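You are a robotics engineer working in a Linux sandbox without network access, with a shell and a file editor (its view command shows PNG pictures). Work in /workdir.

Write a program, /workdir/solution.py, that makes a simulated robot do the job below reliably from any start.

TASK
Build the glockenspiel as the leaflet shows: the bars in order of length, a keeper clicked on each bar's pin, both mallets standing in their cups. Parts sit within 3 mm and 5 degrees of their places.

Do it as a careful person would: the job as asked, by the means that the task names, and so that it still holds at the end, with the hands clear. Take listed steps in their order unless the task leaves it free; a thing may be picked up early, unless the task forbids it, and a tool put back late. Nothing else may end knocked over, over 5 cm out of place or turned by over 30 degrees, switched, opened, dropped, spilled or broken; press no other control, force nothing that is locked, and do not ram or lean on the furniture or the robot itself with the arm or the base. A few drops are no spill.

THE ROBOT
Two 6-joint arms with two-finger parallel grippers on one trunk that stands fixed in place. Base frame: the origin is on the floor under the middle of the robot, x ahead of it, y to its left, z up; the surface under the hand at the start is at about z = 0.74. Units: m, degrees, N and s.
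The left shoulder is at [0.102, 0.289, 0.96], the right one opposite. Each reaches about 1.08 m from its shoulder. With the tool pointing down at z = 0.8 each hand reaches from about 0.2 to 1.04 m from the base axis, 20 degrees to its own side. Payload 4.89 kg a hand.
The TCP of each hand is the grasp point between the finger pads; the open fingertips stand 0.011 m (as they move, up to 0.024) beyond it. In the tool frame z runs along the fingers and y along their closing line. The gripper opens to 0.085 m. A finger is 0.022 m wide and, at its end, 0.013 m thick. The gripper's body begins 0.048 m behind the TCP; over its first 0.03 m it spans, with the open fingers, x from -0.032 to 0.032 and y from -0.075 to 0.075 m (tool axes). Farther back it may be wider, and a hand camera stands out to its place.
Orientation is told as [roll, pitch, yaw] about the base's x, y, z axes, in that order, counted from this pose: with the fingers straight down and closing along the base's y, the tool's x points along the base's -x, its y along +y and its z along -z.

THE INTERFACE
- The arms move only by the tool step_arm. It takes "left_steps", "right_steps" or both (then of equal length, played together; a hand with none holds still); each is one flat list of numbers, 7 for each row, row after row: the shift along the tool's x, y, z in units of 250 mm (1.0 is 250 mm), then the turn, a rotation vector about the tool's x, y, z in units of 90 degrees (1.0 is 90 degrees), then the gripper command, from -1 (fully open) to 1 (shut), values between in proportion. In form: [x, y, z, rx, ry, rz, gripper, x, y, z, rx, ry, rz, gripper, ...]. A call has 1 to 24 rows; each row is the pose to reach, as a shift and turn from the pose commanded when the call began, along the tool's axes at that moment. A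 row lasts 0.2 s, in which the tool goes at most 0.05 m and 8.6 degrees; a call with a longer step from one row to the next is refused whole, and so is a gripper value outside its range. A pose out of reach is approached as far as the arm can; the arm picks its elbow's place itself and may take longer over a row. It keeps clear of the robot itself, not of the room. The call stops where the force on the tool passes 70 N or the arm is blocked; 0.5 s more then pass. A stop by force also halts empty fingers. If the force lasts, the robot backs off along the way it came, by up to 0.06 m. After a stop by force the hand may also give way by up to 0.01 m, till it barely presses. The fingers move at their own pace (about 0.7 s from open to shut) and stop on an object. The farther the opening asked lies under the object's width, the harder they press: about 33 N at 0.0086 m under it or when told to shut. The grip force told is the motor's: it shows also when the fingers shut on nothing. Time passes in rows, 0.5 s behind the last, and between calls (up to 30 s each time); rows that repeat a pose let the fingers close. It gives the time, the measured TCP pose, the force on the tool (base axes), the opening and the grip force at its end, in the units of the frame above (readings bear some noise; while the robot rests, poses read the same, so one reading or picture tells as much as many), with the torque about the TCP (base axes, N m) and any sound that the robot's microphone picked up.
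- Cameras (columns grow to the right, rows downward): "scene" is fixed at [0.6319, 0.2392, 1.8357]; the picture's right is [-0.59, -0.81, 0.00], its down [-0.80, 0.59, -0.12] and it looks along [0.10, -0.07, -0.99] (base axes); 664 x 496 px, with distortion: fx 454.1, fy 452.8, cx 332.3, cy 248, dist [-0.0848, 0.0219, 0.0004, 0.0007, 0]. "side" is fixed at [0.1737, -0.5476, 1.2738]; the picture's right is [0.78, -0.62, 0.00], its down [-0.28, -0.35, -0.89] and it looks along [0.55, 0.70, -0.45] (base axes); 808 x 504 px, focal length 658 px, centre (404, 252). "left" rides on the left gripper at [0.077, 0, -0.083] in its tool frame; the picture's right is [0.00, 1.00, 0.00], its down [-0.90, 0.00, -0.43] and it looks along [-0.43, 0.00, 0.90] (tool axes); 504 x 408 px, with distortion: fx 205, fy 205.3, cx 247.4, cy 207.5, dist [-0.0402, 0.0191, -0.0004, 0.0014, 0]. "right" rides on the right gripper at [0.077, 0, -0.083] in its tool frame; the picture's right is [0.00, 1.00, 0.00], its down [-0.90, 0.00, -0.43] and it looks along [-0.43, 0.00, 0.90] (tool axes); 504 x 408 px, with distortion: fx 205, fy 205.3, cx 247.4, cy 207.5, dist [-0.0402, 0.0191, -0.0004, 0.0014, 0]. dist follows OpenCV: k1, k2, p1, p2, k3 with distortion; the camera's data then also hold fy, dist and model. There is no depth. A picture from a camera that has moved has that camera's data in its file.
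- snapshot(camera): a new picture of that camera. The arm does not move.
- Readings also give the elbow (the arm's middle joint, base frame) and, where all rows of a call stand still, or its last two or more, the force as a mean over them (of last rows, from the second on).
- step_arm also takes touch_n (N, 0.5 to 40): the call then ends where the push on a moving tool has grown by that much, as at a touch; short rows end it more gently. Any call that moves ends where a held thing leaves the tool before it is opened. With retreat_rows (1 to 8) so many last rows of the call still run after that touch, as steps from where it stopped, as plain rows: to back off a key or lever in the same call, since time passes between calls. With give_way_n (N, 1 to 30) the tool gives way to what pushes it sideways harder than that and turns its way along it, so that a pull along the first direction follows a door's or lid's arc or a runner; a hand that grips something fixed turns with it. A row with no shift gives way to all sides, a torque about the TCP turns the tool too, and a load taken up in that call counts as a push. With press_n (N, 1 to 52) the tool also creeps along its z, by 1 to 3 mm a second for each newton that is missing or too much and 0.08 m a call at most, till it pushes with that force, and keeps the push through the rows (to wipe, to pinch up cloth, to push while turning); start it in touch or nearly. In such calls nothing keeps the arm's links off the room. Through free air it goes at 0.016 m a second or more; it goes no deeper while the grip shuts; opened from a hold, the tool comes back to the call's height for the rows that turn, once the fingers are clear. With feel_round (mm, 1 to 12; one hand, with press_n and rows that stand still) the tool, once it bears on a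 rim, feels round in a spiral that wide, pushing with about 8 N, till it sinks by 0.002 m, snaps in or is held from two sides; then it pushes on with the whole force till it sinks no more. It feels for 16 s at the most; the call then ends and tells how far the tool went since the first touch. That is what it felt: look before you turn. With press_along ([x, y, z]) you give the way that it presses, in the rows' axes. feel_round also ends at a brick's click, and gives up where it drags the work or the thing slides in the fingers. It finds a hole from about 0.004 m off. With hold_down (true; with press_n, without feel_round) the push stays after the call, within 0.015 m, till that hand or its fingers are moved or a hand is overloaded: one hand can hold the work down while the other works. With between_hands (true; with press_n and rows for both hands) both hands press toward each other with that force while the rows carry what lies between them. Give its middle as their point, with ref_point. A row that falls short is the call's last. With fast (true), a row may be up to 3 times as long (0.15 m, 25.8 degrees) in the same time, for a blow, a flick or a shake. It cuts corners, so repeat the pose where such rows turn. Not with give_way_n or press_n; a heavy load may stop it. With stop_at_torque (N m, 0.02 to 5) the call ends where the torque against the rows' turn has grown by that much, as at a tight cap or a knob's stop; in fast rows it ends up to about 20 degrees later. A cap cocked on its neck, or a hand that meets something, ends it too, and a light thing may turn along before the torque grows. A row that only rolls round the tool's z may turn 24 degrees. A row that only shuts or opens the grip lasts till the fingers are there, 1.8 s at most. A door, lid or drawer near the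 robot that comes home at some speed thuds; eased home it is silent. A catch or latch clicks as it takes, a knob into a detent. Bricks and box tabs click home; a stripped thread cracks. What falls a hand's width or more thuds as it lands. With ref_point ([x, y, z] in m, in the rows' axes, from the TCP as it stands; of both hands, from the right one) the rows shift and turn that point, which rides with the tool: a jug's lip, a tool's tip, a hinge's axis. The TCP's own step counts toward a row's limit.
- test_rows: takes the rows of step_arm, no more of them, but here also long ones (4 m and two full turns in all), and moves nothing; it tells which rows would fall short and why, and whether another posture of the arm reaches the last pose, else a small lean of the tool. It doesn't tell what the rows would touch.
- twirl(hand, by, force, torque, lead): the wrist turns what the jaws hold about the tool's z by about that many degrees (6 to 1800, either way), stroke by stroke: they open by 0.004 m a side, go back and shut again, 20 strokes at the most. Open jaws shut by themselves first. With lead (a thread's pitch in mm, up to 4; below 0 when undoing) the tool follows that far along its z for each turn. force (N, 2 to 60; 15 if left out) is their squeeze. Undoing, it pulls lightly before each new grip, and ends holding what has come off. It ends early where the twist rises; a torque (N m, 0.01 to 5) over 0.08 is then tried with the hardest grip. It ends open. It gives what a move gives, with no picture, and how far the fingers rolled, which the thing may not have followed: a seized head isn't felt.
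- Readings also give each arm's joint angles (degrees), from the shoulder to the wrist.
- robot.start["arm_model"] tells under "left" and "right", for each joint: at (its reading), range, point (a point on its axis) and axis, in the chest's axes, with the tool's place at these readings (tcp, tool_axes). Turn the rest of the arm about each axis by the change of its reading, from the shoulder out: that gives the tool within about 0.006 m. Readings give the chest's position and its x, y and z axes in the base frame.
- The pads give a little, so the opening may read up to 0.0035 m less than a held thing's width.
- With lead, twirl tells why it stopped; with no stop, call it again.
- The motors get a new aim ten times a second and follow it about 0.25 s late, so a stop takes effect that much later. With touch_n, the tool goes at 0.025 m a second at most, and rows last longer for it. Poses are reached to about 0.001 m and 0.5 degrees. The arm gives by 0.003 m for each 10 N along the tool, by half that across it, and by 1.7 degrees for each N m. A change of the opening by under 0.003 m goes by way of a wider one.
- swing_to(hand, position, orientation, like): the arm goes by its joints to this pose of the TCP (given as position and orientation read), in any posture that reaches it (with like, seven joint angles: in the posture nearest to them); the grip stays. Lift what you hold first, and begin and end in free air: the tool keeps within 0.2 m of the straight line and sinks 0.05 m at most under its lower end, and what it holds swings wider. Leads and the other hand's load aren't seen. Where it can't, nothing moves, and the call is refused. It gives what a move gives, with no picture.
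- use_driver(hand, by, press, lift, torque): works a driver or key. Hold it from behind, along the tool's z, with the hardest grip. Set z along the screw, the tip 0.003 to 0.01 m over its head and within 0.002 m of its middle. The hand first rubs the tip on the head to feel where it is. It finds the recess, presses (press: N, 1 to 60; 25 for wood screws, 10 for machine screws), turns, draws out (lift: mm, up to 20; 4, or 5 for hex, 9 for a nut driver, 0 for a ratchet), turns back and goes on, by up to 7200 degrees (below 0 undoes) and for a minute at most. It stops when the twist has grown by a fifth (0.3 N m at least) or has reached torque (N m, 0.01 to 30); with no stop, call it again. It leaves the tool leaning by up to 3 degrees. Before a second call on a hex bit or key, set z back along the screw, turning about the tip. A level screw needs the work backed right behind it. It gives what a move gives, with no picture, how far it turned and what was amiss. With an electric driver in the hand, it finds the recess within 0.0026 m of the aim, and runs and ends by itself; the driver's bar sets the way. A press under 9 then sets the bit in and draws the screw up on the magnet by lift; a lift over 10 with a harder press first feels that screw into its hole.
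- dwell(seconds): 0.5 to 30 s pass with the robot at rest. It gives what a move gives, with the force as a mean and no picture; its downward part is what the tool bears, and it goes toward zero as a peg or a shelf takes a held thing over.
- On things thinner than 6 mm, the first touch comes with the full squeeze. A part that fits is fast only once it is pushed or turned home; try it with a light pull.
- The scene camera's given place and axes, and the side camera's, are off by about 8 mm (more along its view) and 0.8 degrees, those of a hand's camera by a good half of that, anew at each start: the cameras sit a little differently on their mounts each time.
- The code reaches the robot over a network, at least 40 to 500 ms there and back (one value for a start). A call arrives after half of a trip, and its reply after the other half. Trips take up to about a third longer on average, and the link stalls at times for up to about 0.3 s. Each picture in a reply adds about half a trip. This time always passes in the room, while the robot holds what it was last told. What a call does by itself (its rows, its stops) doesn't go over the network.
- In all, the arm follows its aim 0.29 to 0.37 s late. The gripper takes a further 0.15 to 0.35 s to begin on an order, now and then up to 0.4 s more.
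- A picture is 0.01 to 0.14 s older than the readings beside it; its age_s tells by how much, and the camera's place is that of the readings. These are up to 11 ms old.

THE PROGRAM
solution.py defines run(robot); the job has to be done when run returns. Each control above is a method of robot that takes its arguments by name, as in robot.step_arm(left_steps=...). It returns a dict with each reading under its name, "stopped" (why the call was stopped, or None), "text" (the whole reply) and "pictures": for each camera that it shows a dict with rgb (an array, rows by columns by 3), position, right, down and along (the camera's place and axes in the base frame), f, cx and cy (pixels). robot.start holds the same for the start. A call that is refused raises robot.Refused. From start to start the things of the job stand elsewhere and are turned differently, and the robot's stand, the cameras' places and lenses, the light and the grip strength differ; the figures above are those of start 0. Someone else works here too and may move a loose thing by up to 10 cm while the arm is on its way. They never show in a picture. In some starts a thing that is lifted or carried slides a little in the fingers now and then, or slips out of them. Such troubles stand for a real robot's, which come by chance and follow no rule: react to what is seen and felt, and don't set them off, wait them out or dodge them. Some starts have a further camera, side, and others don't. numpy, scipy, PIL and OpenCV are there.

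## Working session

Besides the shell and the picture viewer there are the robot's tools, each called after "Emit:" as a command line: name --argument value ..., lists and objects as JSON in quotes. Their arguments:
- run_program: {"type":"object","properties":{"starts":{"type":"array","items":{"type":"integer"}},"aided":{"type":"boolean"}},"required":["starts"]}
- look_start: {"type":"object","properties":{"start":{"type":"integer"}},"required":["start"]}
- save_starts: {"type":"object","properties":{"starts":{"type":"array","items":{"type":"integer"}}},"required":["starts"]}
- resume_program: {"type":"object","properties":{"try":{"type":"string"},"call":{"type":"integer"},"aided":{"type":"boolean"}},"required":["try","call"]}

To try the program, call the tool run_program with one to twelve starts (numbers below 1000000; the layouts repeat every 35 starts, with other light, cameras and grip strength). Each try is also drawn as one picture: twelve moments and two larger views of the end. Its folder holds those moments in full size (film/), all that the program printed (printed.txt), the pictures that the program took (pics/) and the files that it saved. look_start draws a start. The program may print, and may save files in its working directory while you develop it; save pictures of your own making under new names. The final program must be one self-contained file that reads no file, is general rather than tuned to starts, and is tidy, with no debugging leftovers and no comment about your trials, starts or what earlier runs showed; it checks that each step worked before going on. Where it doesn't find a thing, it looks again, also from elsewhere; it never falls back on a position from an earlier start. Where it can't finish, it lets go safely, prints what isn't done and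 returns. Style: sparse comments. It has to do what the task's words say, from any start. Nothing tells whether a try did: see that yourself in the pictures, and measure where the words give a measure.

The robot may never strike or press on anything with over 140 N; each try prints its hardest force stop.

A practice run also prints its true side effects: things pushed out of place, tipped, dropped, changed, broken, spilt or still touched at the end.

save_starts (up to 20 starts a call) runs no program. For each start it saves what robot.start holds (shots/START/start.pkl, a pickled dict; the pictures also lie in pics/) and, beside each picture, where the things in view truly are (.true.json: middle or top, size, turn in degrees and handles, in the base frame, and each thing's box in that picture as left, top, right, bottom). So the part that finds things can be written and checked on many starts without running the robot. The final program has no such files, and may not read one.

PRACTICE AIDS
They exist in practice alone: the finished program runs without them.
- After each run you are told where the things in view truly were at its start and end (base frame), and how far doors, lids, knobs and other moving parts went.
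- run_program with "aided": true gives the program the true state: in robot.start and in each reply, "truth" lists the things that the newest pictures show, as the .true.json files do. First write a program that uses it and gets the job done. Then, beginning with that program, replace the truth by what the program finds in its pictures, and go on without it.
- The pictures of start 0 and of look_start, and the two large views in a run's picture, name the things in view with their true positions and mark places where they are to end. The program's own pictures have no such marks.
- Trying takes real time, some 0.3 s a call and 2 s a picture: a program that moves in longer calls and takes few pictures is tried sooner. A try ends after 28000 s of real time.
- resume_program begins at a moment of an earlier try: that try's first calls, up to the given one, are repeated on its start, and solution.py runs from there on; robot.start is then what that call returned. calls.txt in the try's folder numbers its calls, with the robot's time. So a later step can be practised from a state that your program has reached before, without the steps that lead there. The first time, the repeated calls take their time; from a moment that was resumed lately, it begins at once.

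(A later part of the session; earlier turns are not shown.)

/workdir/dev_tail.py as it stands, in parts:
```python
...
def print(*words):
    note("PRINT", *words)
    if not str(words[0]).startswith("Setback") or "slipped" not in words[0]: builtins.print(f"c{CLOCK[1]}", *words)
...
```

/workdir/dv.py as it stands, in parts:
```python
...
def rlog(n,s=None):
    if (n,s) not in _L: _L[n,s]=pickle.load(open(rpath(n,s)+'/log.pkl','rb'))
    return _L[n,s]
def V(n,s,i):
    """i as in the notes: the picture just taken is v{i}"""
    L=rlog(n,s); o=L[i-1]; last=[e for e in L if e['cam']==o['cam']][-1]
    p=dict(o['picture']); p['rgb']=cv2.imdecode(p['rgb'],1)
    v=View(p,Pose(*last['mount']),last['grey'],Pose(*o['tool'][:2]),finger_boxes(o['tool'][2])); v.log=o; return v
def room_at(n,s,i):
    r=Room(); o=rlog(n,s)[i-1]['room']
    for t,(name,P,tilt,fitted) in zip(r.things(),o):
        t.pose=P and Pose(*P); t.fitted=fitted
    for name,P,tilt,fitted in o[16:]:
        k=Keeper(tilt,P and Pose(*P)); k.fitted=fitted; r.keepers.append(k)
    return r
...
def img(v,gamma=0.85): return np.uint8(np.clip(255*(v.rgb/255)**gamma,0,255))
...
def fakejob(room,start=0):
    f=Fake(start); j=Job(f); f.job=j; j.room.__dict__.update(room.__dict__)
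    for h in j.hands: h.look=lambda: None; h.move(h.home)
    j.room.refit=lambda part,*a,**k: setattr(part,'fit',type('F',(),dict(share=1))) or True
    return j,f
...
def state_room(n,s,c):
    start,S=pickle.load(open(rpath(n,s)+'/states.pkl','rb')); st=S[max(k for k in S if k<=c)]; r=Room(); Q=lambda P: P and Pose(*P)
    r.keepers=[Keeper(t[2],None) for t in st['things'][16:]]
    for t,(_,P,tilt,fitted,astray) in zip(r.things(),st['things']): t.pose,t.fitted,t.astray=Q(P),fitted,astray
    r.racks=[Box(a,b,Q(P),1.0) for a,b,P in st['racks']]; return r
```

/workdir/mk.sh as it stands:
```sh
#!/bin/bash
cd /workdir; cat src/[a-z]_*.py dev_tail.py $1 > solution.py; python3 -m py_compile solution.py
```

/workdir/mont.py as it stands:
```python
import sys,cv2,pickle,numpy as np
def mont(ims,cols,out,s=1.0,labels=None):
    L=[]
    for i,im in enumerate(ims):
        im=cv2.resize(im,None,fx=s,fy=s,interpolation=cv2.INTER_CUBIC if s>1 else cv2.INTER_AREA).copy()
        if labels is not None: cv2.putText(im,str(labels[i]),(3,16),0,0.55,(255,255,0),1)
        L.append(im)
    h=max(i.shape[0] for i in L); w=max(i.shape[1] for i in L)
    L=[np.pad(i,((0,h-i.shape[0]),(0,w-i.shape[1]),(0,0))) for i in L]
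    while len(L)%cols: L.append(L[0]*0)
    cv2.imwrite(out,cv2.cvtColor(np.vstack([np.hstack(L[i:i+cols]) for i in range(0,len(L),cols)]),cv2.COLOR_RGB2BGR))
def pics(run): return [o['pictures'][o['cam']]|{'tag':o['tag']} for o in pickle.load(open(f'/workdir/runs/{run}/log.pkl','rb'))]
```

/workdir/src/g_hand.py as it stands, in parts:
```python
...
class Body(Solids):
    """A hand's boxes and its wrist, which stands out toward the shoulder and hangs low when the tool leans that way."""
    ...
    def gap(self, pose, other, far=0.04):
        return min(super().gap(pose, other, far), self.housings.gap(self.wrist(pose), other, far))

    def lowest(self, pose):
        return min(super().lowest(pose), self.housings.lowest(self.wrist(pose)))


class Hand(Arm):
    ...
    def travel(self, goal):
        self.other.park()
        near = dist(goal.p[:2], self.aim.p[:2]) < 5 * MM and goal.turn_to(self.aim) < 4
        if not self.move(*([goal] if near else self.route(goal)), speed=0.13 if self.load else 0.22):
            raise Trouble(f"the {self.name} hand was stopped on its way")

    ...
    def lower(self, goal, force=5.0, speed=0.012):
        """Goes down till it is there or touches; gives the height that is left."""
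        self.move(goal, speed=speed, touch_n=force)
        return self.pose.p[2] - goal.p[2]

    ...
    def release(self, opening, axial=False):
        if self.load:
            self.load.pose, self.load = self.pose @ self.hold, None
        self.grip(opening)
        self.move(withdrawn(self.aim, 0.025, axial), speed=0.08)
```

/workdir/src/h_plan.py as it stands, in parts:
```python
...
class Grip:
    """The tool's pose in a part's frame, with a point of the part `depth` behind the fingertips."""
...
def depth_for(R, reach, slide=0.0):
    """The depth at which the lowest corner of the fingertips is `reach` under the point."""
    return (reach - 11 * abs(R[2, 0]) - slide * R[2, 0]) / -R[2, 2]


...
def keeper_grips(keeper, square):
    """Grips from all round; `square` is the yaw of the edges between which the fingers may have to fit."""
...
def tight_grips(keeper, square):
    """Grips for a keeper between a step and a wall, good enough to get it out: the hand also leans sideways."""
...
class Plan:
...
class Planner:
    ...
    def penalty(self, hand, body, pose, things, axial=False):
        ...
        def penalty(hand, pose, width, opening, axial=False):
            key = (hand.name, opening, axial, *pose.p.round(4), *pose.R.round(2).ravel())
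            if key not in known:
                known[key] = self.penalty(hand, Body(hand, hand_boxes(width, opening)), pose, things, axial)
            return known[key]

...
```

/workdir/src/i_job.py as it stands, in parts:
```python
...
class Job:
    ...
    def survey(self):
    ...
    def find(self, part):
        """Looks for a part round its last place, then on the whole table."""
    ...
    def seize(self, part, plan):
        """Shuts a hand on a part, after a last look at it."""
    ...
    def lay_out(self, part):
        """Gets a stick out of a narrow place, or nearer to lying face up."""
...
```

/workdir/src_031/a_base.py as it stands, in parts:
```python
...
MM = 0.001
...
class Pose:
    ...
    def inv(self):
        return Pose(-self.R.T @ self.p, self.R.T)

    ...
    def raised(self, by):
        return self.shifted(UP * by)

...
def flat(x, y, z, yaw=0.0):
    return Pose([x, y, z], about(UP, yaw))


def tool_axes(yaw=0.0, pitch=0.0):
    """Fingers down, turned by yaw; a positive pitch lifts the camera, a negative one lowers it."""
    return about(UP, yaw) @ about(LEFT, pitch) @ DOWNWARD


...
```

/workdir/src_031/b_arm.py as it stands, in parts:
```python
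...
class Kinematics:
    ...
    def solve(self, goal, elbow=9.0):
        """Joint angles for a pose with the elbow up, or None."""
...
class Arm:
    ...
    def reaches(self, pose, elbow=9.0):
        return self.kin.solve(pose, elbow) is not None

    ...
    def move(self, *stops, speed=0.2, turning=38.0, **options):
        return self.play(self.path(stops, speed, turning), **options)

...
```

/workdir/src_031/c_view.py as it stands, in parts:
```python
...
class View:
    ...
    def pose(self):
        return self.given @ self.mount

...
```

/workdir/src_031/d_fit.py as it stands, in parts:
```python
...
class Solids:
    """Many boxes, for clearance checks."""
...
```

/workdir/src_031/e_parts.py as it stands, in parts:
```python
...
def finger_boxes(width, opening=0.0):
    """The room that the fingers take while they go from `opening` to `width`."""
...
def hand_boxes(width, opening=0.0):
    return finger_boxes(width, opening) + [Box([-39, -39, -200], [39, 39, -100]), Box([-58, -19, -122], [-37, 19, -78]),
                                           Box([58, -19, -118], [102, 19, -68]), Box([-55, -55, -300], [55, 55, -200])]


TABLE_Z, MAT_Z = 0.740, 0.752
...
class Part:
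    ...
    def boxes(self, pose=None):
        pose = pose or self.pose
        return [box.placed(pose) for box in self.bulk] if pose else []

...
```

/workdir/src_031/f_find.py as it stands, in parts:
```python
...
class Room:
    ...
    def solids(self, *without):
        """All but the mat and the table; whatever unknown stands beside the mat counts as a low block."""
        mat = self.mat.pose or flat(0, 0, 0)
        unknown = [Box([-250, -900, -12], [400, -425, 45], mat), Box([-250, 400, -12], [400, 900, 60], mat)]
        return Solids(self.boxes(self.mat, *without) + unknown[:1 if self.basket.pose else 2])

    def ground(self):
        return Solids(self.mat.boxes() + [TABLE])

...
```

```bash
cd /workdir && cat res.py && awk '{c=substr($1,2)+0} c>=300 && c<=337' runs/032_start87/notes.txt | cut -c1-200; cat > t26.py <<'EOF'
from dv import *
ims=[]
for i in (83,84):
    v=V(32,87,i); ims.append(img(v)); print(i,v.tool,[t for t in (v.log['truth'] or []) if 'keeper' in t['name']])
r=state_room(32,87,308); print(r.mat.pose,r.leaflet.pose,r.basket.pose,[(k.pose,k.tilt) for k in r.keepers if not k.fitted])
mont(ims,2,'my/a.png',1.5)
EOF
python3 t26.py
```

```text
"""res.py run start call [extra.py]: builds solution.py that resumes at that call"""
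import sys,pickle,glob,os,json,numpy as np
n,s,c=map(int,sys.argv[1:4]); d=glob.glob(f'runs/{n:03d}_start{s}')[0]
start,S=pickle.load(open(d+'/states.pkl','rb'))
R=json.loads(json.dumps(dict(start=start,state=S[c],call=c),default=lambda a:np.asarray(a).tolist()))
open('my/resume.py','w').write(f"RESUME = {R!r}\n"+(open(sys.argv[4]).read() if len(sys.argv)>4 else ''))
os.system('./mk.sh my/resume.py'); print(d)
c300 t566 v82 steady [ 0.5  -0.43  8.95]
c301 heard: snap
c301 t568 v82 lowered [-0.2  -0.23 -0.95] [-2.7  1.8  4.7]
c303 t572 v82 state click_keeper [7]
c308 t585 v84 keeper True <[1011.5  315.1  746. ] [0. 0. 0.]> [[0.76 0 0] [0.62 180 0] [0.57 90 -51] [0.54 90 130]] 0.9552
c308 t585 v84 PRINT Setback: no hand gets at a keeper.
c308 t585 v84 state click_keeper [7]
c313 t609 v86 keeper True <[1011.1  314.9  746. ] [0. 0. 0.]> [[0.74 0 0] [0.63 90 127] [0.61 180 0] [0.6 90 -154]] 0.9552
c313 t609 v86 PRINT Setback: no hand gets at a keeper.
c313 t609 v86 state click_keeper [7]
c336 t674 v96 keeper True <[1011.5  315.2  746. ] [0. 0. 0.]> [[0.74 0 0] [0.62 90 128] [0.61 180 0] [0.59 90 -153]] 0.9552
c336 t674 v96 PRINT Setback: no hand gets at a keeper.
c336 t674 v96 state click_keeper [7]
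83 <[1008.7  353.5  817.4] [ 68.4   7.1 -11.8]> [{'name': 'bar keeper', 'centre': [0.69, 0.107, 0.81], 'size': [0.013, 0.013, 0.012], 'yaw': 51.0, 'tilt': 0, 'foot_top_z': [0.804, 0.816]}, {'name': 'bar keeper', 'centre': [0.694, 0.173, 0.81], 'size': [0.013, 0.013, 0.012], 'yaw': -69.0, 'tilt': 0, 'foot_top_z': [0.804, 0.816]}, {'name': 'bar keeper', 'centre': [0.701, 0.272, 0.81], 'size': [0.013, 0.013, 0.012], 'yaw': 61.0, 'tilt': 0, 'foot_top_z': [0.804, 0.816]}]
84 <[999.7 328.3 825.3] [-50.1 -30.1   0.1]> [{'name': 'bar keeper', 'centre': [0.69, 0.107, 0.81], 'size': [0.013, 0.013, 0.012], 'yaw': 51.0, 'tilt': 0, 'foot_top_z': [0.804, 0.816]}, {'name': 'bar keeper', 'centre': [0.694, 0.173, 0.81], 'size': [0.013, 0.013, 0.012], 'yaw': -69.0, 'tilt': 0, 'foot_top_z': [0.804, 0.816]}, {'name': 'bar keeper', 'centre': [0.701, 0.272, 0.81], 'size': [0.013, 0.013, 0.012], 'yaw': 61.0, 'tilt': 0, 'foot_top_z': [0.804, 0.816]}]
<[739.1  -6.1 752. ] [0. 0. 0.]> <[972.1  63.1 740. ] [6.4 0.  0. ]> <[789.2 543.7 740. ] [0. 0. 0.]> [(<[1011.5  315.1  746. ] [0. 0. 0.]>, 0)]
```

View /workdir/my/a.png

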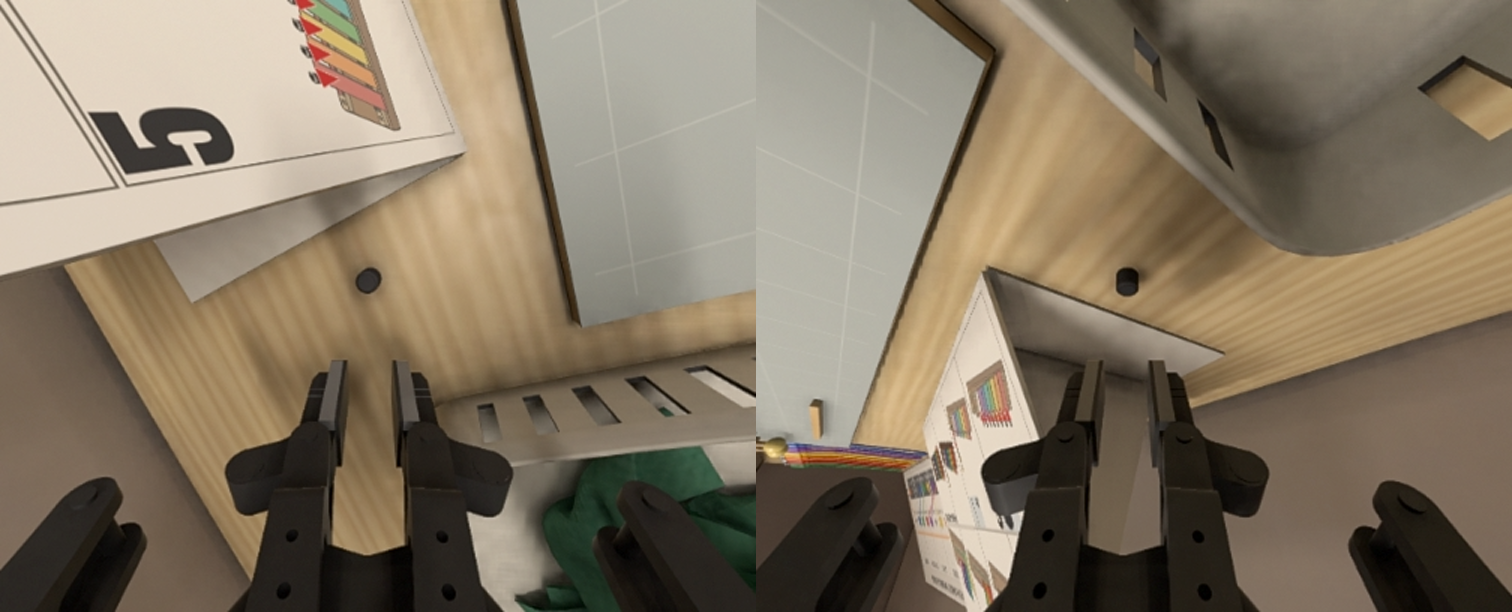

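```bash
cd /workdir && for d in runs/*_start17; do echo $d; grep -A3 "keeper True <\[10" $d/notes.txt 2>/dev/null | cut -c1-170 | head -8; done; cat > t27.py <<'EOF'
from dv import *
r=state_room(32,87,308); j,f=fakejob(r,17); room=j.room
k=[k for k in room.keepers if not k.fitted][0]
things=room.solids(k); h=j.hands[1]; out=[]
LF=Solids(room.leaflet.boxes()); BK=Solids(room.basket.boxes())
for g in [*keeper_grips(k,0),*tight_grips(k,0)]:
    P=k.pose@g.tool; B=Body(h,hand_boxes(g.width,g.opening))
    q=h.kin.solve(P,0)
    if q is not None and B.gap(P,room.ground())>0.9*MM:
        out.append((round(g.cost),P,g.axial,round(B.gap(P,LF)/MM,1),round(B.gap(P,BK)/MM,1),q[2].round(1),j.planner.penalty(h,B,P,things,g.axial)))
out.sort(key=lambda o:-min(o[3],o[4]))
for o in out[:25]: print(o)
EOF
python3 t27.py
```

```text
runs/005_start17
runs/006_start17
runs/007_start17
runs/008_start17
runs/009_start17
runs/010_start17
runs/012_start17
runs/013_start17
runs/014_start17
runs/015_start17
c414 t1059 v110 keeper True <[1012.7  314.9  746. ] [0. 0. 0.]> [[0.87 0 0] [0.86 180 0] [0.6 90 -145] [0.59 90 35] [0.53 90 -155]] 0.9552
c414 t1059 v110 plan keeper left 21.59 <[1012.1  315.6  769.1] [-45. -20.   0.]> <[696.2 204.  833.1] [ 90. -20.   0.]>
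c416 t1067 v111 pre keeper 0.9143 <[ 0.4 -0.3  0. ] [0. 0. 0.]>
c419 t1071 v111 took 0.0129 <[ 0.   0.  -0.4] [ 0.   0.1 -0. ]>
runs/019_start17
c329 t584 v85 keeper True <[1012.8  315.1  746. ] [0. 0. 0.]> [[0.84 0 0] [0.71 180 0] [0.65 90 128] [0.63 90 -156]] 0.9552
c329 t584 v85 plan keeper left 21.43 <[1012.1  315.7  769.1] [-45. -20.   0.]v> <[688.7  72.3 833.1] [ 90. -20.   0.]v>
c331 t591 v86 pre keeper 0.9143 <[ 0.1 -0.5  0. ] [0. 0. 0.]>
c334 t595 v86 took 0.0126 <[ 0.7  0.  -0.5] [ 0.  -0.2  0. ]>
(9, <[1004.3  319.3  769.1] [-30. -20.   0.]>, False, -0.6, -1.4, np.float64(40.0), inf)
(17, <[1004.3  319.3  769.1] [-30. -20.   0.]>, True, -0.6, -1.4, np.float64(40.0), inf)
(14, <[1004.3  319.3  769.1] [-30. -20.   0.]>, False, -0.6, -1.4, np.float64(40.0), inf)
(22, <[1004.3  319.3  769.1] [-30. -20.   0.]>, True, -0.6, -1.4, np.float64(40.0), inf)
(10, <[1003.7  322.9  768.3] [-45. -10.   0.]>, False, -2.3, 16.6, np.float64(17.4), inf)
(15, <[1003.7  322.9  768.3] [-45. -10.   0.]>, False, -2.3, 16.6, np.float64(17.4), inf)
(9, <[1009.5  318.7  769.1] [-60. -20.   0.]>, False, 5.7, -2.9, np.float64(23.7), inf)
(17, <[1009.5  318.7  769.1] [-60. -20.   0.]>, True, 5.7, -2.9, np.float64(23.7), inf)
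(14, <[1009.5  318.7  769.1] [-60. -20.   0.]>, False, 5.7, -2.9, np.float64(23.7), inf)
(22, <[1009.5  318.7  769.1] [-60. -20.   0.]>, True, 5.7, -2.9, np.float64(23.7), inf)
(9, <[1011.1  316.   769.1] [-60. -20.   0.]>, False, 2.8, -2.9, np.float64(22.5), inf)
(17, <[1011.1  316.   769.1] [-60. -20.   0.]>, True, 2.8, -2.9, np.float64(22.5), inf)
(14, <[1011.1  316.   769.1] [-60. -20.   0.]>, False, 2.8, -2.9, np.float64(22.5), inf)
(22, <[1011.1  316.   769.1] [-60. -20.   0.]>, True, 2.8, -2.9, np.float64(22.5), inf)
(9, <[1005.6  321.1  769.1] [-45. -20.   0.]>, False, 8.0, -2.9, np.float64(34.6), inf)
(17, <[1005.6  321.1  769.1] [-45. -20.   0.]>, True, 8.0, -2.9, np.float64(34.6), inf)
(14, <[1005.6  321.1  769.1] [-45. -20.   0.]>, False, 8.0, -2.9, np.float64(34.6), inf)
(22, <[1005.6  321.1  769.1] [-45. -20.   0.]>, True, 8.0, -2.9, np.float64(34.6), inf)
(9, <[1008.6  318.1  769.1] [-45. -20.   0.]>, False, 4.7, -2.9, np.float64(33.0), inf)
(17, <[1008.6  318.1  769.1] [-45. -20.   0.]>, True, 4.7, -2.9, np.float64(33.0), inf)
(14, <[1008.6  318.1  769.1] [-45. -20.   0.]>, False, 4.7, -2.9, np.float64(33.0), inf)
(22, <[1008.6  318.1  769.1] [-45. -20.   0.]>, True, 4.7, -2.9, np.float64(33.0), inf)
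(8, <[1010.9  315.8  769.1] [-45. -20.   0.]>, False, 2.2, -2.9, np.float64(31.8), inf)
(16, <[1010.9  315.8  769.1] [-45. -20.   0.]>, True, 2.2, -2.9, np.float64(31.8), inf)
(14, <[1010.9  315.8  769.1] [-45. -20.   0.]>, False, 2.2, -2.9, np.float64(31.8), inf)
```

```bash
cd /workdir && cat > t26.py <<'EOF'
from dv import *
L=rlog(32,33)
for i in (238,246,252,258,268,274,280,286,290,300,306,320):
    o=L[i-1]; r=room_at(32,33,i); m=r.mallets[0]
    print(i,m.pose and (m.pose([0.1005,0,0])*1e3).round(1),m.pose,[{k:v for k,v in t.items() if k!='name'} for t in o['truth'] if 'mallet' in t['name']][:2])
for i in (29,30,32,33,34,35,36,47,98):
    o=L[i-1]; print(i,[{k:v for k,v in t.items() if k!='name'} for t in o['truth'] if 'orange' in t['name']])
EOF
python3 t26.py
```

```text
238 [ 791.6 -198.2  767.5] <[ 691.1 -198.2  767.5] [-0.  0.  0.]> [{'centre': [0.791, -0.147, 0.767], 'size': [0.022, 0.022, 0.202], 'yaw': -90.0, 'tilt': 90, 'foot_top_z': [0.757, 0.778]}, {'centre': [0.791, -0.197, 0.767], 'size': [0.022, 0.022, 0.202], 'yaw': -90.0, 'tilt': 90, 'foot_top_z': [0.757, 0.778]}]
246 [809.7 119.4 760.6] <[809.  219.9 758.7] [-89.6  -1.1   0.6]> [{'centre': [0.791, -0.147, 0.767], 'size': [0.022, 0.022, 0.202], 'yaw': -90.0, 'tilt': 90, 'foot_top_z': [0.757, 0.778]}, {'centre': [0.809, 0.12, 0.76], 'size': [0.022, 0.022, 0.202], 'yaw': -180.0, 'tilt': 89, 'foot_top_z': [0.747, 0.774]}]
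252 [809.8 120.9 760.3] <[808.6 221.4 758. ] [-89.3  -1.3  -0. ]> [{'centre': [0.791, -0.147, 0.767], 'size': [0.022, 0.022, 0.202], 'yaw': -90.0, 'tilt': 90, 'foot_top_z': [0.757, 0.778]}, {'centre': [0.809, 0.122, 0.761], 'size': [0.022, 0.022, 0.202], 'yaw': -180.0, 'tilt': 89, 'foot_top_z': [0.746, 0.775]}]
258 [811.7 120.8 760.4] <[809.5 221.2 758. ] [-88.8  -1.3  -0. ]> [{'centre': [0.791, -0.147, 0.767], 'size': [0.022, 0.022, 0.202], 'yaw': -90.0, 'tilt': 90, 'foot_top_z': [0.757, 0.778]}, {'centre': [0.811, 0.122, 0.76], 'size': [0.022, 0.022, 0.202], 'yaw': -179.0, 'tilt': 89, 'foot_top_z': [0.744, 0.777]}]
268 [883.  217.5 760.5] <[785.1 194.8 758.5] [13.1 -1.1 -0.4]> [{'centre': [0.791, -0.147, 0.767], 'size': [0.022, 0.022, 0.202], 'yaw': -90.0, 'tilt': 90, 'foot_top_z': [0.757, 0.778]}, {'centre': [0.883, 0.219, 0.76], 'size': [0.022, 0.022, 0.202], 'yaw': -76.0, 'tilt': 89, 'foot_top_z': [0.743, 0.777]}]
274 [883.3 218.9 760.3] <[785.5 196.  758. ] [13.2 -1.3  0.2]> [{'centre': [0.791, -0.147, 0.767], 'size': [0.022, 0.022, 0.202], 'yaw': -90.0, 'tilt': 90, 'foot_top_z': [0.757, 0.778]}, {'centre': [0.883, 0.22, 0.76], 'size': [0.022, 0.022, 0.202], 'yaw': -76.0, 'tilt': 89, 'foot_top_z': [0.743, 0.776]}]
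280 [887.7 210.6 757.3] <[789.3 190.4 759.1] [11.6  1.1  0. ]> [{'centre': [0.791, -0.147, 0.767], 'size': [0.022, 0.022, 0.202], 'yaw': -90.0, 'tilt': 90, 'foot_top_z': [0.757, 0.778]}, {'centre': [0.887, 0.212, 0.757], 'size': [0.022, 0.022, 0.202], 'yaw': 109.0, 'tilt': 91, 'foot_top_z': [0.743, 0.771]}]
286 [889.6 203.  757. ] <[791.8 179.9 759.2] [13.3  1.2 -0.2]> [{'centre': [0.791, -0.147, 0.767], 'size': [0.022, 0.022, 0.202], 'yaw': -90.0, 'tilt': 90, 'foot_top_z': [0.757, 0.778]}, {'centre': [0.889, 0.204, 0.757], 'size': [0.022, 0.022, 0.202], 'yaw': 103.0, 'tilt': 91, 'foot_top_z': [0.744, 0.77]}]
290 [881.3 268.2 760.3] <[881.  368.6 758.2] [-89.8  -1.2   0.1]> [{'centre': [0.791, -0.147, 0.767], 'size': [0.022, 0.022, 0.202], 'yaw': -90.0, 'tilt': 90, 'foot_top_z': [0.757, 0.778]}, {'centre': [0.881, 0.269, 0.76], 'size': [0.022, 0.022, 0.202], 'yaw': 0.0, 'tilt': 89, 'foot_top_z': [0.747, 0.774]}]
300 [899.5 193.7 757. ] <[806.8 154.8 759. ] [22.7  1.1  0.2]> [{'centre': [0.791, -0.147, 0.767], 'size': [0.022, 0.022, 0.202], 'yaw': -90.0, 'tilt': 90, 'foot_top_z': [0.757, 0.778]}, {'centre': [0.899, 0.195, 0.757], 'size': [0.022, 0.022, 0.202], 'yaw': 111.0, 'tilt': 91, 'foot_top_z': [0.74, 0.774]}]
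306 [903.6 184.8 757. ] <[812.7 141.9 759.2] [25.3  1.3  0.2]> [{'centre': [0.791, -0.147, 0.767], 'size': [0.022, 0.022, 0.202], 'yaw': -90.0, 'tilt': 90, 'foot_top_z': [0.757, 0.778]}, {'centre': [0.903, 0.186, 0.757], 'size': [0.022, 0.022, 0.202], 'yaw': -64.0, 'tilt': 91, 'foot_top_z': [0.741, 0.773]}]
320 [889.8 120.  757.2] <[791.9  97.2 759.1] [13.1  1.1  0.1]> [{'centre': [0.791, -0.147, 0.767], 'size': [0.022, 0.022, 0.202], 'yaw': -90.0, 'tilt': 90, 'foot_top_z': [0.757, 0.778]}, {'centre': [0.889, 0.121, 0.757], 'size': [0.022, 0.022, 0.202], 'yaw': -74.0, 'tilt': 91, 'foot_top_z': [0.741, 0.773]}]
29 [{'centre': [0.71, 0.085, 0.764], 'size': [0.026, 0.16, 0.006], 'yaw': -90.0, 'tilt': 0, 'foot_top_z': [0.761, 0.767]}]
30 [{'centre': [0.709, 0.111, 0.761], 'size': [0.026, 0.16, 0.006], 'yaw': -87.0, 'tilt': 23, 'foot_top_z': [0.752, 0.771]}]
32 [{'centre': [0.709, 0.111, 0.761], 'size': [0.026, 0.16, 0.006], 'yaw': -87.0, 'tilt': 23, 'foot_top_z': [0.752, 0.771]}]
33 [{'centre': [0.709, 0.111, 0.761], 'size': [0.026, 0.16, 0.006], 'yaw': -87.0, 'tilt': 23, 'foot_top_z': [0.752, 0.771]}]
34 [{'centre': [0.71, 0.111, 0.765], 'size': [0.026, 0.16, 0.006], 'yaw': 167.0, 'tilt': 90, 'foot_top_z': [0.752, 0.778]}]
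35 [{'centre': [0.71, 0.111, 0.765], 'size': [0.026, 0.16, 0.006], 'yaw': 167.0, 'tilt': 90, 'foot_top_z': [0.752, 0.778]}]
36 [{'centre': [0.71, 0.111, 0.765], 'size': [0.026, 0.16, 0.006], 'yaw': 167.0, 'tilt': 90, 'foot_top_z': [0.752, 0.778]}]
47 [{'centre': [0.71, 0.111, 0.765], 'size': [0.026, 0.16, 0.006], 'yaw': 167.0, 'tilt': 90, 'foot_top_z': [0.752, 0.778]}]
98 [{'centre': [0.71, 0.111, 0.765], 'size': [0.026, 0.16, 0.006], 'yaw': 167.0, 'tilt': 90, 'foot_top_z': [0.752, 0.778]}]
```

```bash
cd /workdir && cat > x6.py <<'EOF'
def work(self):
    self.survey(); m=self.room.mallets[0]; h=self.hands[1]
    for yaw,pitch in ((0,0),(-90,45)):
        h.opening=0.02; R=tool_axes(yaw,pitch); P=Pose([0.87,0.3,0.8],R); P=P.raised(MAT_Z-Solids(finger_boxes(0.02)[1::4]).lowest(P))
        h.travel(P.raised(0.01)); 
        for k in range(2):
            h.lower(P.raised(-0.005),2,0.004); print('touch',pitch,round((h.pose.p[2]-P.p[2])/MM,2),h.force); h.move(P.raised(0.005),speed=0.05)
    for along,width,pitch,reach in [(105,7,0,r) for r in (2.2,2.2,3,3,4,4,5.5)]+[(45,12,45,r) for r in (4.8,4.8,4.8,5.8,5.8,5.8)]+[(40,12,0,r) for r in (3,4,4.8)]:
        if m.astray: self.find(m)
        R=tool_axes(0,pitch); g=Grip(0,[along,0,0],R,width,width+12,depth_for(R,reach))
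        pl=Plan(h,g,None,None,0.01); w0=h.__class__.release; W=[]
        h.release=lambda *a: (W.append((h.width,h.squeeze,(h.pose.p-(m.pose@g.tool).p)/MM if m.pose else 0)),w0(h,*a))
        try:
            self.seize(m,pl); print(along,pitch,reach,'ok',h.width,(g.tool.inv()@h.hold.inv()).p/MM); h.release(g.opening)
        except Trouble as t: print(along,pitch,reach,str(t),W)
        del h.release
Job.work=work
EOF
python3 res.py 32 33 754 x6.py
```

```text
runs/032_start33
```

Emit:
resume_program --try "032_start33" --call 754 --aided true

```text
start 33: the program ran to its end; ended at 1617 s after 3 calls; force stops 1, the hardest at 77 N; side effects: red shirt on the floor; green shirt on the floor; shirt pile was pushed out of place; shirt basket was pushed out of place; red shirt was pushed out of place; green shirt was pushed out of place; picture: runs/033_start33/film.png
truly, at the start (base frame, m): glockenspiel frame middle [0.705, 0.321, 0.772], turned -90.0 degrees; red felt rail middle [0.83, 0.325, 0.767], turned -90.0 degrees; green felt rail middle [0.883, 0.325, 0.762], turned -90.0 degrees; red note bar middle [0.71, -0.029, 0.764], turned -90.0 degrees; orange note bar middle [0.71, 0.085, 0.764], turned -90.0 degrees; yellow note bar middle [0.71, -0.086, 0.764], turned -90.0 degrees; green note bar middle [0.71, 0.028, 0.764], turned -90.0 degrees; teal note bar middle [0.888, 0.028, 0.764], turned -90.0 degrees; blue note bar middle [0.888, -0.086, 0.764], turned -90.0 degrees; purple note bar middle [0.888, 0.085, 0.764], turned -90.0 degrees; white note bar middle [0.888, -0.029, 0.764], turned -90.0 degrees; mallet middle [0.791, -0.147, 0.767], turned -90.0 degrees; mallet middle [0.791, -0.197, 0.767], turned -90.0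 degrees; bar keeper middle [0.85, 0.513, 0.758], turned 61.0 degrees; bar keeper middle [0.987, 0.31, 0.746], turned -179.0 degrees; bar keeper middle [1.003, 0.5, 0.746], turned 12.0 degrees
truly, at the end (base frame, m): glockenspiel frame middle [0.756, 0.29, 0.772], turned -105.0 degrees; red felt rail middle [0.8, 0.298, 0.797], turned -108.0 degrees; green felt rail middle [0.723, 0.319, 0.792], turned -101.0 degrees; red note bar middle [0.777, 0.41, 0.806], turned -125.0 degrees; orange note bar middle [0.715, 0.1, 0.764], turned -93.0 degrees; yellow note bar middle [0.71, -0.086, 0.764], turned -90.0 degrees; green note bar middle [0.71, 0.028, 0.764], turned -90.0 degrees; teal note bar middle [0.888, 0.027, 0.764], turned -90.0 degrees; blue note bar middle [0.888, -0.087, 0.764], turned -90.0 degrees; purple note bar middle [0.888, 0.084, 0.764], turned -90.0 degrees; white note bar middle [0.888, -0.03, 0.764], turned -90.0 degrees; mallet middle [0.791, -0.148, 0.767], turned -90.0 degrees; mallet middle [0.808, 0.118, 0.761], turned 179.0 degrees; bar keeper middle [0.85, 0.512, 0.758], turned 61.0 degrees; bar keeper middle [0.984, 0.407, 0.746], turned -180.0 degrees; bar keeper middle [1.003, 0.5, 0.746], turned 12.0 degrees
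c756 Giving up: the left hand was stopped on its way.
c757 Not done: stand mallet 1 in its cup; stand mallet 2 in its cup.
```

```bash
cd /workdir && cat > x6.py <<'EOF'
def work(self):
    self.survey(); m=self.room.mallets[0]; h=self.hands[1]; self.planner.hands=[h]
    site=(self.room.mat.pose@flat(0.0,-0.05,0,-90))
    self.lay_out(m)
    for along,width,pitch,reach in [(105,7,0,r) for r in (2.2,2.2,3,3,4,4,5.5)]+[(45,12,45,r) for r in (4.8,4.8,4.8,5.8,5.8,5.8)]+[(40,12,0,r) for r in (3,4,4.8)]:
        if m.astray: self.find(m)
        R=tool_axes(0,pitch); g=Grip(0,[along,0,0],R,width,width+12,depth_for(R,reach))
        if not h.reaches(m.pose@g.tool): R=tool_axes(0,-pitch); g=Grip(0,[along,0,0],R,width,width+12,depth_for(R,reach))
        pl=Plan(h,g,None,None,0.01); w0=h.__class__.release; W=[]
        h.release=lambda *a: (W.append((h.width,h.squeeze,(h.pose.p-(m.pose@g.tool).p)/MM if m.pose else 0)),w0(h,*a))
        try:
            self.seize(m,pl); print(along,pitch,reach,'ok',h.width,(g.tool.inv()@h.hold.inv()).p/MM); h.release(g.opening)
        except Trouble as t: print(along,pitch,reach,str(t),W)
        del h.release
    m.astray=True; self.find(m); c=m.pose([0.06,0.03,0])
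    for yaw,pitch in ((m.pose.yaw,0),(m.pose.yaw,45)):
        h.opening=0.02; R=tool_axes(yaw,pitch); P=Pose([*c[:2],0.8],R); P=P.raised(MAT_Z-Solids(finger_boxes(0.02)[1::4]).lowest(P))
        h.travel(P.raised(0.01)); 
        for k in range(2):
            h.lower(P.raised(-0.005),2,0.004); print('touch',pitch,round((h.pose.p[2]-P.p[2])/MM,2),h.force,h.bias/MM); h.move(P.raised(0.005),speed=0.05)
Job.work=work
EOF
./mk.sh x6.py
```

```text
(no output)
```

Emit:
run_program --starts '[33,72]' --aided true

```text
start 33: the program ran to its end; ended at 89 s after 38 calls; force stops 0; side effects: none; picture: runs/034_start33/film.png
truly, at the start (base frame, m): glockenspiel frame middle [0.705, 0.321, 0.772], turned -90.0 degrees; red felt rail middle [0.83, 0.325, 0.767], turned -90.0 degrees; green felt rail middle [0.883, 0.325, 0.762], turned -90.0 degrees; red note bar middle [0.71, -0.029, 0.764], turned -90.0 degrees; orange note bar middle [0.71, 0.085, 0.764], turned -90.0 degrees; yellow note bar middle [0.71, -0.086, 0.764], turned -90.0 degrees; green note bar middle [0.71, 0.028, 0.764], turned -90.0 degrees; teal note bar middle [0.888, 0.028, 0.764], turned -90.0 degrees; blue note bar middle [0.888, -0.086, 0.764], turned -90.0 degrees; purple note bar middle [0.888, 0.085, 0.764], turned -90.0 degrees; white note bar middle [0.888, -0.029, 0.764], turned -90.0 degrees; mallet middle [0.791, -0.147, 0.767], turned -90.0 degrees; mallet middle [0.791, -0.197, 0.767], turned -90.0 degrees; bar keeper middle [0.85, 0.513, 0.758], turned 61.0 degrees; bar keeper middle [0.987, 0.31, 0.746], turned -179.0 degrees; bar keeper middle [1.003, 0.5, 0.746], turned 12.0 degrees
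truly, at the end (base frame, m): glockenspiel frame middle [0.705, 0.321, 0.772], turned -90.0 degrees; red felt rail middle [0.83, 0.325, 0.767], turned -90.0 degrees; green felt rail middle [0.883, 0.325, 0.762], turned -90.0 degrees; red note bar middle [0.71, -0.029, 0.764], turned -90.0 degrees; orange note bar middle [0.71, 0.085, 0.764], turned -90.0 degrees; yellow note bar middle [0.71, -0.086, 0.764], turned -90.0 degrees; green note bar middle [0.71, 0.028, 0.764], turned -90.0 degrees; teal note bar middle [0.888, 0.028, 0.764], turned -90.0 degrees; blue note bar middle [0.888, -0.086, 0.764], turned -90.0 degrees; purple note bar middle [0.888, 0.085, 0.764], turned -90.0 degrees; white note bar middle [0.888, -0.029, 0.764], turned -90.0 degrees; mallet middle [0.791, -0.147, 0.767], turned -90.0 degrees; mallet middle [0.791, -0.197, 0.767], turned -90.0 degrees; bar keeper middle [0.85, 0.513, 0.758], turned 61.0 degrees; bar keeper middle [0.987, 0.31, 0.746], turned -179.0 degrees; bar keeper middle [1.003, 0.5, 0.746], turned 12.0 degrees
c37 Giving up: no hand gets at the mallet.
c38 Not done: mount the red rail; mount the green rail; lay the red bar; lay the orange bar; lay the yellow bar; lay the green bar; lay the teal bar; lay the blue bar; lay the purple bar; lay the white bar; click a keeper on the red bar; click a keeper on the orange bar; click a keeper on the yellow bar; click a keeper on the green bar; click a keeper on the teal bar; click a keeper on the blue bar; click a keeper on the purple bar; click a keeper on the white bar; stand mallet 1 in its cup; stand mallet 2 in its cup.

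start 72: the program ran to its end; ended at 80 s after 38 calls; force stops 0; side effects: none; picture: runs/034_start72/film.png
truly, at the start (base frame, m): glockenspiel frame middle [0.655, 0.221, 0.772], turned -90.0 degrees; red felt rail middle [0.78, 0.225, 0.767], turned -90.0 degrees; green felt rail middle [0.833, 0.225, 0.762], turned -90.0 degrees; red note bar middle [0.66, -0.129, 0.764], turned -90.0 degrees; orange note bar middle [0.66, -0.015, 0.764], turned -90.0 degrees; yellow note bar middle [0.66, -0.186, 0.764], turned -90.0 degrees; green note bar middle [0.66, -0.072, 0.764], turned -90.0 degrees; teal note bar middle [0.838, -0.072, 0.764], turned -90.0 degrees; blue note bar middle [0.838, -0.186, 0.764], turned -90.0 degrees; purple note bar middle [0.838, -0.015, 0.764], turned -90.0 degrees; white note bar middle [0.838, -0.129, 0.764], turned -90.0 degrees; mallet middle [0.741, -0.247, 0.767], turned -90.0 degrees; mallet middle [0.741, -0.297, 0.767], turned -90.0 degrees; bar keeper middle [0.968, 0.375, 0.746], turned -179.0 degrees; bar keeper middle [0.867, 0.4, 0.758], turned -101.0 degrees; bar keeper middle [0.913, 0.161, 0.758], turned 129.0 degrees
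truly, at the end (base frame, m): glockenspiel frame middle [0.655, 0.221, 0.772], turned -90.0 degrees; red felt rail middle [0.78, 0.225, 0.767], turned -90.0 degrees; green felt rail middle [0.833, 0.225, 0.762], turned -90.0 degrees; red note bar middle [0.66, -0.129, 0.764], turned -90.0 degrees; orange note bar middle [0.66, -0.015, 0.764], turned -90.0 degrees; yellow note bar middle [0.66, -0.186, 0.764], turned -90.0 degrees; green note bar middle [0.66, -0.072, 0.764], turned -90.0 degrees; teal note bar middle [0.838, -0.072, 0.764], turned -90.0 degrees; blue note bar middle [0.838, -0.186, 0.764], turned -90.0 degrees; purple note bar middle [0.838, -0.015, 0.764], turned -90.0 degrees; white note bar middle [0.838, -0.129, 0.764], turned -90.0 degrees; mallet middle [0.741, -0.247, 0.767], turned -90.0 degrees; mallet middle [0.741, -0.297, 0.767], turned -90.0 degrees; bar keeper middle [0.968, 0.375, 0.746], turned -179.0 degrees; bar keeper middle [0.867, 0.4, 0.758], turned -101.0 degrees; bar keeper middle [0.913, 0.161, 0.758], turned 129.0 degrees
c37 Giving up: no hand gets at the mallet.
c38 Not done: mount the red rail; mount the green rail; lay the red bar; lay the orange bar; lay the yellow bar; lay the green bar; lay the teal bar; lay the blue bar; lay the purple bar; lay the white bar; click a keeper on the red bar; click a keeper on the orange bar; click a keeper on the yellow bar; click a keeper on the green bar; click a keeper on the teal bar; click a keeper on the blue bar; click a keeper on the purple bar; click a keeper on the white bar; stand mallet 1 in its cup; stand mallet 2 in its cup.
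```

```bash
cd /workdir && sed -i 's/; self.planner.hands=\[h\]//' x6.py && sed -i 's/^Job.work=work/Job.work=work; Job.open_steps=lambda s: []/' x6.py && ./mk.sh x6.py
```

```text
(no output)
```

Emit:
run_program --starts '[33,72]' --aided true

```text
start 33: the program ran to its end; ended at 96 s after 38 calls; force stops 0; side effects: none; picture: runs/035_start33/film.png
truly, at the start (base frame, m): glockenspiel frame middle [0.705, 0.321, 0.772], turned -90.0 degrees; red felt rail middle [0.83, 0.325, 0.767], turned -90.0 degrees; green felt rail middle [0.883, 0.325, 0.762], turned -90.0 degrees; red note bar middle [0.71, -0.029, 0.764], turned -90.0 degrees; orange note bar middle [0.71, 0.085, 0.764], turned -90.0 degrees; yellow note bar middle [0.71, -0.086, 0.764], turned -90.0 degrees; green note bar middle [0.71, 0.028, 0.764], turned -90.0 degrees; teal note bar middle [0.888, 0.028, 0.764], turned -90.0 degrees; blue note bar middle [0.888, -0.086, 0.764], turned -90.0 degrees; purple note bar middle [0.888, 0.085, 0.764], turned -90.0 degrees; white note bar middle [0.888, -0.029, 0.764], turned -90.0 degrees; mallet middle [0.791, -0.147, 0.767], turned -90.0 degrees; mallet middle [0.791, -0.197, 0.767], turned -90.0 degrees; bar keeper middle [0.85, 0.513, 0.758], turned 61.0 degrees; bar keeper middle [0.987, 0.31, 0.746], turned -179.0 degrees; bar keeper middle [1.003, 0.5, 0.746], turned 12.0 degrees
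truly, at the end (base frame, m): glockenspiel frame middle [0.705, 0.321, 0.772], turned -90.0 degrees; red felt rail middle [0.83, 0.325, 0.767], turned -90.0 degrees; green felt rail middle [0.883, 0.325, 0.762], turned -90.0 degrees; red note bar middle [0.71, -0.029, 0.764], turned -90.0 degrees; orange note bar middle [0.71, 0.085, 0.764], turned -90.0 degrees; yellow note bar middle [0.71, -0.086, 0.764], turned -90.0 degrees; green note bar middle [0.71, 0.028, 0.764], turned -90.0 degrees; teal note bar middle [0.888, 0.028, 0.764], turned -90.0 degrees; blue note bar middle [0.888, -0.086, 0.764], turned -90.0 degrees; purple note bar middle [0.888, 0.085, 0.764], turned -90.0 degrees; white note bar middle [0.888, -0.029, 0.764], turned -90.0 degrees; mallet middle [0.791, -0.147, 0.767], turned -90.0 degrees; mallet middle [0.791, -0.197, 0.767], turned -90.0 degrees; bar keeper middle [0.85, 0.513, 0.758], turned 61.0 degrees; bar keeper middle [0.987, 0.31, 0.746], turned -179.0 degrees; bar keeper middle [1.003, 0.5, 0.746], turned 12.0 degrees
c37 Giving up: no hand gets at the mallet.
c38 The glockenspiel is built.

start 72: the program ran to its end; ended at 87 s after 38 calls; force stops 0; side effects: none; picture: runs/035_start72/film.png
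truly, at the start (base frame, m): glockenspiel frame middle [0.655, 0.221, 0.772], turned -90.0 degrees; red felt rail middle [0.78, 0.225, 0.767], turned -90.0 degrees; green felt rail middle [0.833, 0.225, 0.762], turned -90.0 degrees; red note bar middle [0.66, -0.129, 0.764], turned -90.0 degrees; orange note bar middle [0.66, -0.015, 0.764], turned -90.0 degrees; yellow note bar middle [0.66, -0.186, 0.764], turned -90.0 degrees; green note bar middle [0.66, -0.072, 0.764], turned -90.0 degrees; teal note bar middle [0.838, -0.072, 0.764], turned -90.0 degrees; blue note bar middle [0.838, -0.186, 0.764], turned -90.0 degrees; purple note bar middle [0.838, -0.015, 0.764], turned -90.0 degrees; white note bar middle [0.838, -0.129, 0.764], turned -90.0 degrees; mallet middle [0.741, -0.247, 0.767], turned -90.0 degrees; mallet middle [0.741, -0.297, 0.767], turned -90.0 degrees; bar keeper middle [0.968, 0.375, 0.746], turned -179.0 degrees; bar keeper middle [0.867, 0.4, 0.758], turned -101.0 degrees; bar keeper middle [0.913, 0.161, 0.758], turned 129.0 degrees
truly, at the end (base frame, m): glockenspiel frame middle [0.655, 0.221, 0.772], turned -90.0 degrees; red felt rail middle [0.78, 0.225, 0.767], turned -90.0 degrees; green felt rail middle [0.833, 0.225, 0.762], turned -90.0 degrees; red note bar middle [0.66, -0.129, 0.764], turned -90.0 degrees; orange note bar middle [0.66, -0.015, 0.764], turned -90.0 degrees; yellow note bar middle [0.66, -0.186, 0.764], turned -90.0 degrees; green note bar middle [0.66, -0.072, 0.764], turned -90.0 degrees; teal note bar middle [0.838, -0.072, 0.764], turned -90.0 degrees; blue note bar middle [0.838, -0.186, 0.764], turned -90.0 degrees; purple note bar middle [0.838, -0.015, 0.764], turned -90.0 degrees; white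 note bar middle [0.838, -0.129, 0.764], turned -90.0 degrees; mallet middle [0.741, -0.247, 0.767], turned -90.0 degrees; mallet middle [0.741, -0.297, 0.767], turned -90.0 degrees; bar keeper middle [0.968, 0.375, 0.746], turned -179.0 degrees; bar keeper middle [0.867, 0.4, 0.758], turned -101.0 degrees; bar keeper middle [0.913, 0.161, 0.758], turned 129.0 degrees
c37 Giving up: no hand gets at the mallet.
c38 The glockenspiel is built.
```

```bash
cd /workdir && python3 - <<'EOF'
s=open('x6.py').read()
s=s.replace("h=self.hands[1]","h=self.hands[0]").replace("    self.lay_out(m)\n","").replace("(105,7,0,r) for r in (2.2,2.2,3,3,4,4,5.5)","(118,7,0,r) for r in (5.5,4,4,3,3,2.2,2.2,1.5)").replace("(4.8,4.8,4.8,5.8,5.8,5.8)","(5.8,4.8,4.8,4,4,3)").replace("(3,4,4.8)","(4,3,2)")
s=s.replace("c=m.pose([0.06,0.03,0])","c=self.room.mat.pose([-0.145,-0.33,0])").replace("((m.pose.yaw,0),(m.pose.yaw,45))","((0,0),(0,45))")
open('x6.py','w').write(s)
EOF
./mk.sh x6.py
```

```text
(no output)
```

Emit:
run_program --starts '[33]' --aided true

```text
start 33: the program ran to its end; ended at 297 s after 174 calls; force stops 0; side effects: none; picture: runs/036_start33/film.png
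truly, at the start (base frame, m): glockenspiel frame middle [0.705, 0.321, 0.772], turned -90.0 degrees; red felt rail middle [0.83, 0.325, 0.767], turned -90.0 degrees; green felt rail middle [0.883, 0.325, 0.762], turned -90.0 degrees; red note bar middle [0.71, -0.029, 0.764], turned -90.0 degrees; orange note bar middle [0.71, 0.085, 0.764], turned -90.0 degrees; yellow note bar middle [0.71, -0.086, 0.764], turned -90.0 degrees; green note bar middle [0.71, 0.028, 0.764], turned -90.0 degrees; teal note bar middle [0.888, 0.028, 0.764], turned -90.0 degrees; blue note bar middle [0.888, -0.086, 0.764], turned -90.0 degrees; purple note bar middle [0.888, 0.085, 0.764], turned -90.0 degrees; white note bar middle [0.888, -0.029, 0.764], turned -90.0 degrees; mallet middle [0.791, -0.147, 0.767], turned -90.0 degrees; mallet middle [0.791, -0.197, 0.767], turned -90.0 degrees; bar keeper middle [0.85, 0.513, 0.758], turned 61.0 degrees; bar keeper middle [0.987, 0.31, 0.746], turned -179.0 degrees; bar keeper middle [1.003, 0.5, 0.746], turned 12.0 degrees
truly, at the end (base frame, m): glockenspiel frame middle [0.705, 0.321, 0.772], turned -90.0 degrees; red felt rail middle [0.83, 0.325, 0.767], turned -90.0 degrees; green felt rail middle [0.883, 0.325, 0.762], turned -90.0 degrees; red note bar middle [0.71, -0.029, 0.764], turned -90.0 degrees; orange note bar middle [0.71, 0.085, 0.764], turned -90.0 degrees; yellow note bar middle [0.71, -0.086, 0.764], turned -90.0 degrees; green note bar middle [0.71, 0.028, 0.764], turned -90.0 degrees; teal note bar middle [0.888, 0.028, 0.764], turned -90.0 degrees; blue note bar middle [0.888, -0.086, 0.764], turned -90.0 degrees; purple note bar middle [0.888, 0.085, 0.764], turned -90.0 degrees; white note bar middle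 [0.888, -0.029, 0.764], turned -90.0 degrees; mallet middle [0.791, -0.147, 0.767], turned -90.0 degrees; mallet middle [0.791, -0.197, 0.767], turned -91.0 degrees; bar keeper middle [0.85, 0.513, 0.758], turned 61.0 degrees; bar keeper middle [0.987, 0.31, 0.746], turned -179.0 degrees; bar keeper middle [1.003, 0.5, 0.746], turned 12.0 degrees
c43 118 0 5.5 ok 0.0067 [-0.7   0.   -0.28]
c50 118 0 4 ok 0.0068 [-0.9   0.    0.12]
c57 118 0 4 ok 0.0066 [-0.16  0.    0.32]
c64 118 0 3 ok 0.0066 [-0.16  0.   -0.58]
c71 118 0 3 ok 0.007 [0.68 0.   0.02]
c78 118 0 2.2 ok 0.0067 [-0.36  0.   -0.88]
c85 118 0 2.2 ok 0.0069 [-0.57  0.    0.02]
c92 118 0 1.5 ok 0.0066 [-0.11  0.    0.22]
c99 45 45 5.8 ok 0.0116 [0.98 0.   0.62]
c106 45 45 4.8 ok 0.0114 [-0.35  0.   -1.59]
c113 45 45 4.8 ok 0.0116 [-0.2   0.    0.09]
c120 45 45 4 ok 0.0116 [-0.43  0.   -0.52]
c127 45 45 4 ok 0.0114 [0.98 0.   0.19]
c134 45 45 3 ok 0.0114 [-1.54  0.   -0.97]
c141 40 0 4 ok 0.0114 [0.16 0.   0.15]
c148 40 0 3 ok 0.012 [ 0.64  0.   -0.15]
c155 40 0 2 ok 0.0115 [0.6  0.   0.05]
c165 touch 0 0.62 [-0.3 -0.8  0.1] [ 0.26 -0.8   0.74]
c167 touch 0 0.52 [ 0.  -0.3  1.3] [ 0.26 -0.8   0.74]
c170 touch 45 0.49 [0.1 0.  0.9] [ 0.26 -0.8   0.74]
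c172 touch 45 0.49 [ 0.6 -0.3 -0.1] [ 0.26 -0.8   0.74]
c174 The glockenspiel is built.
```

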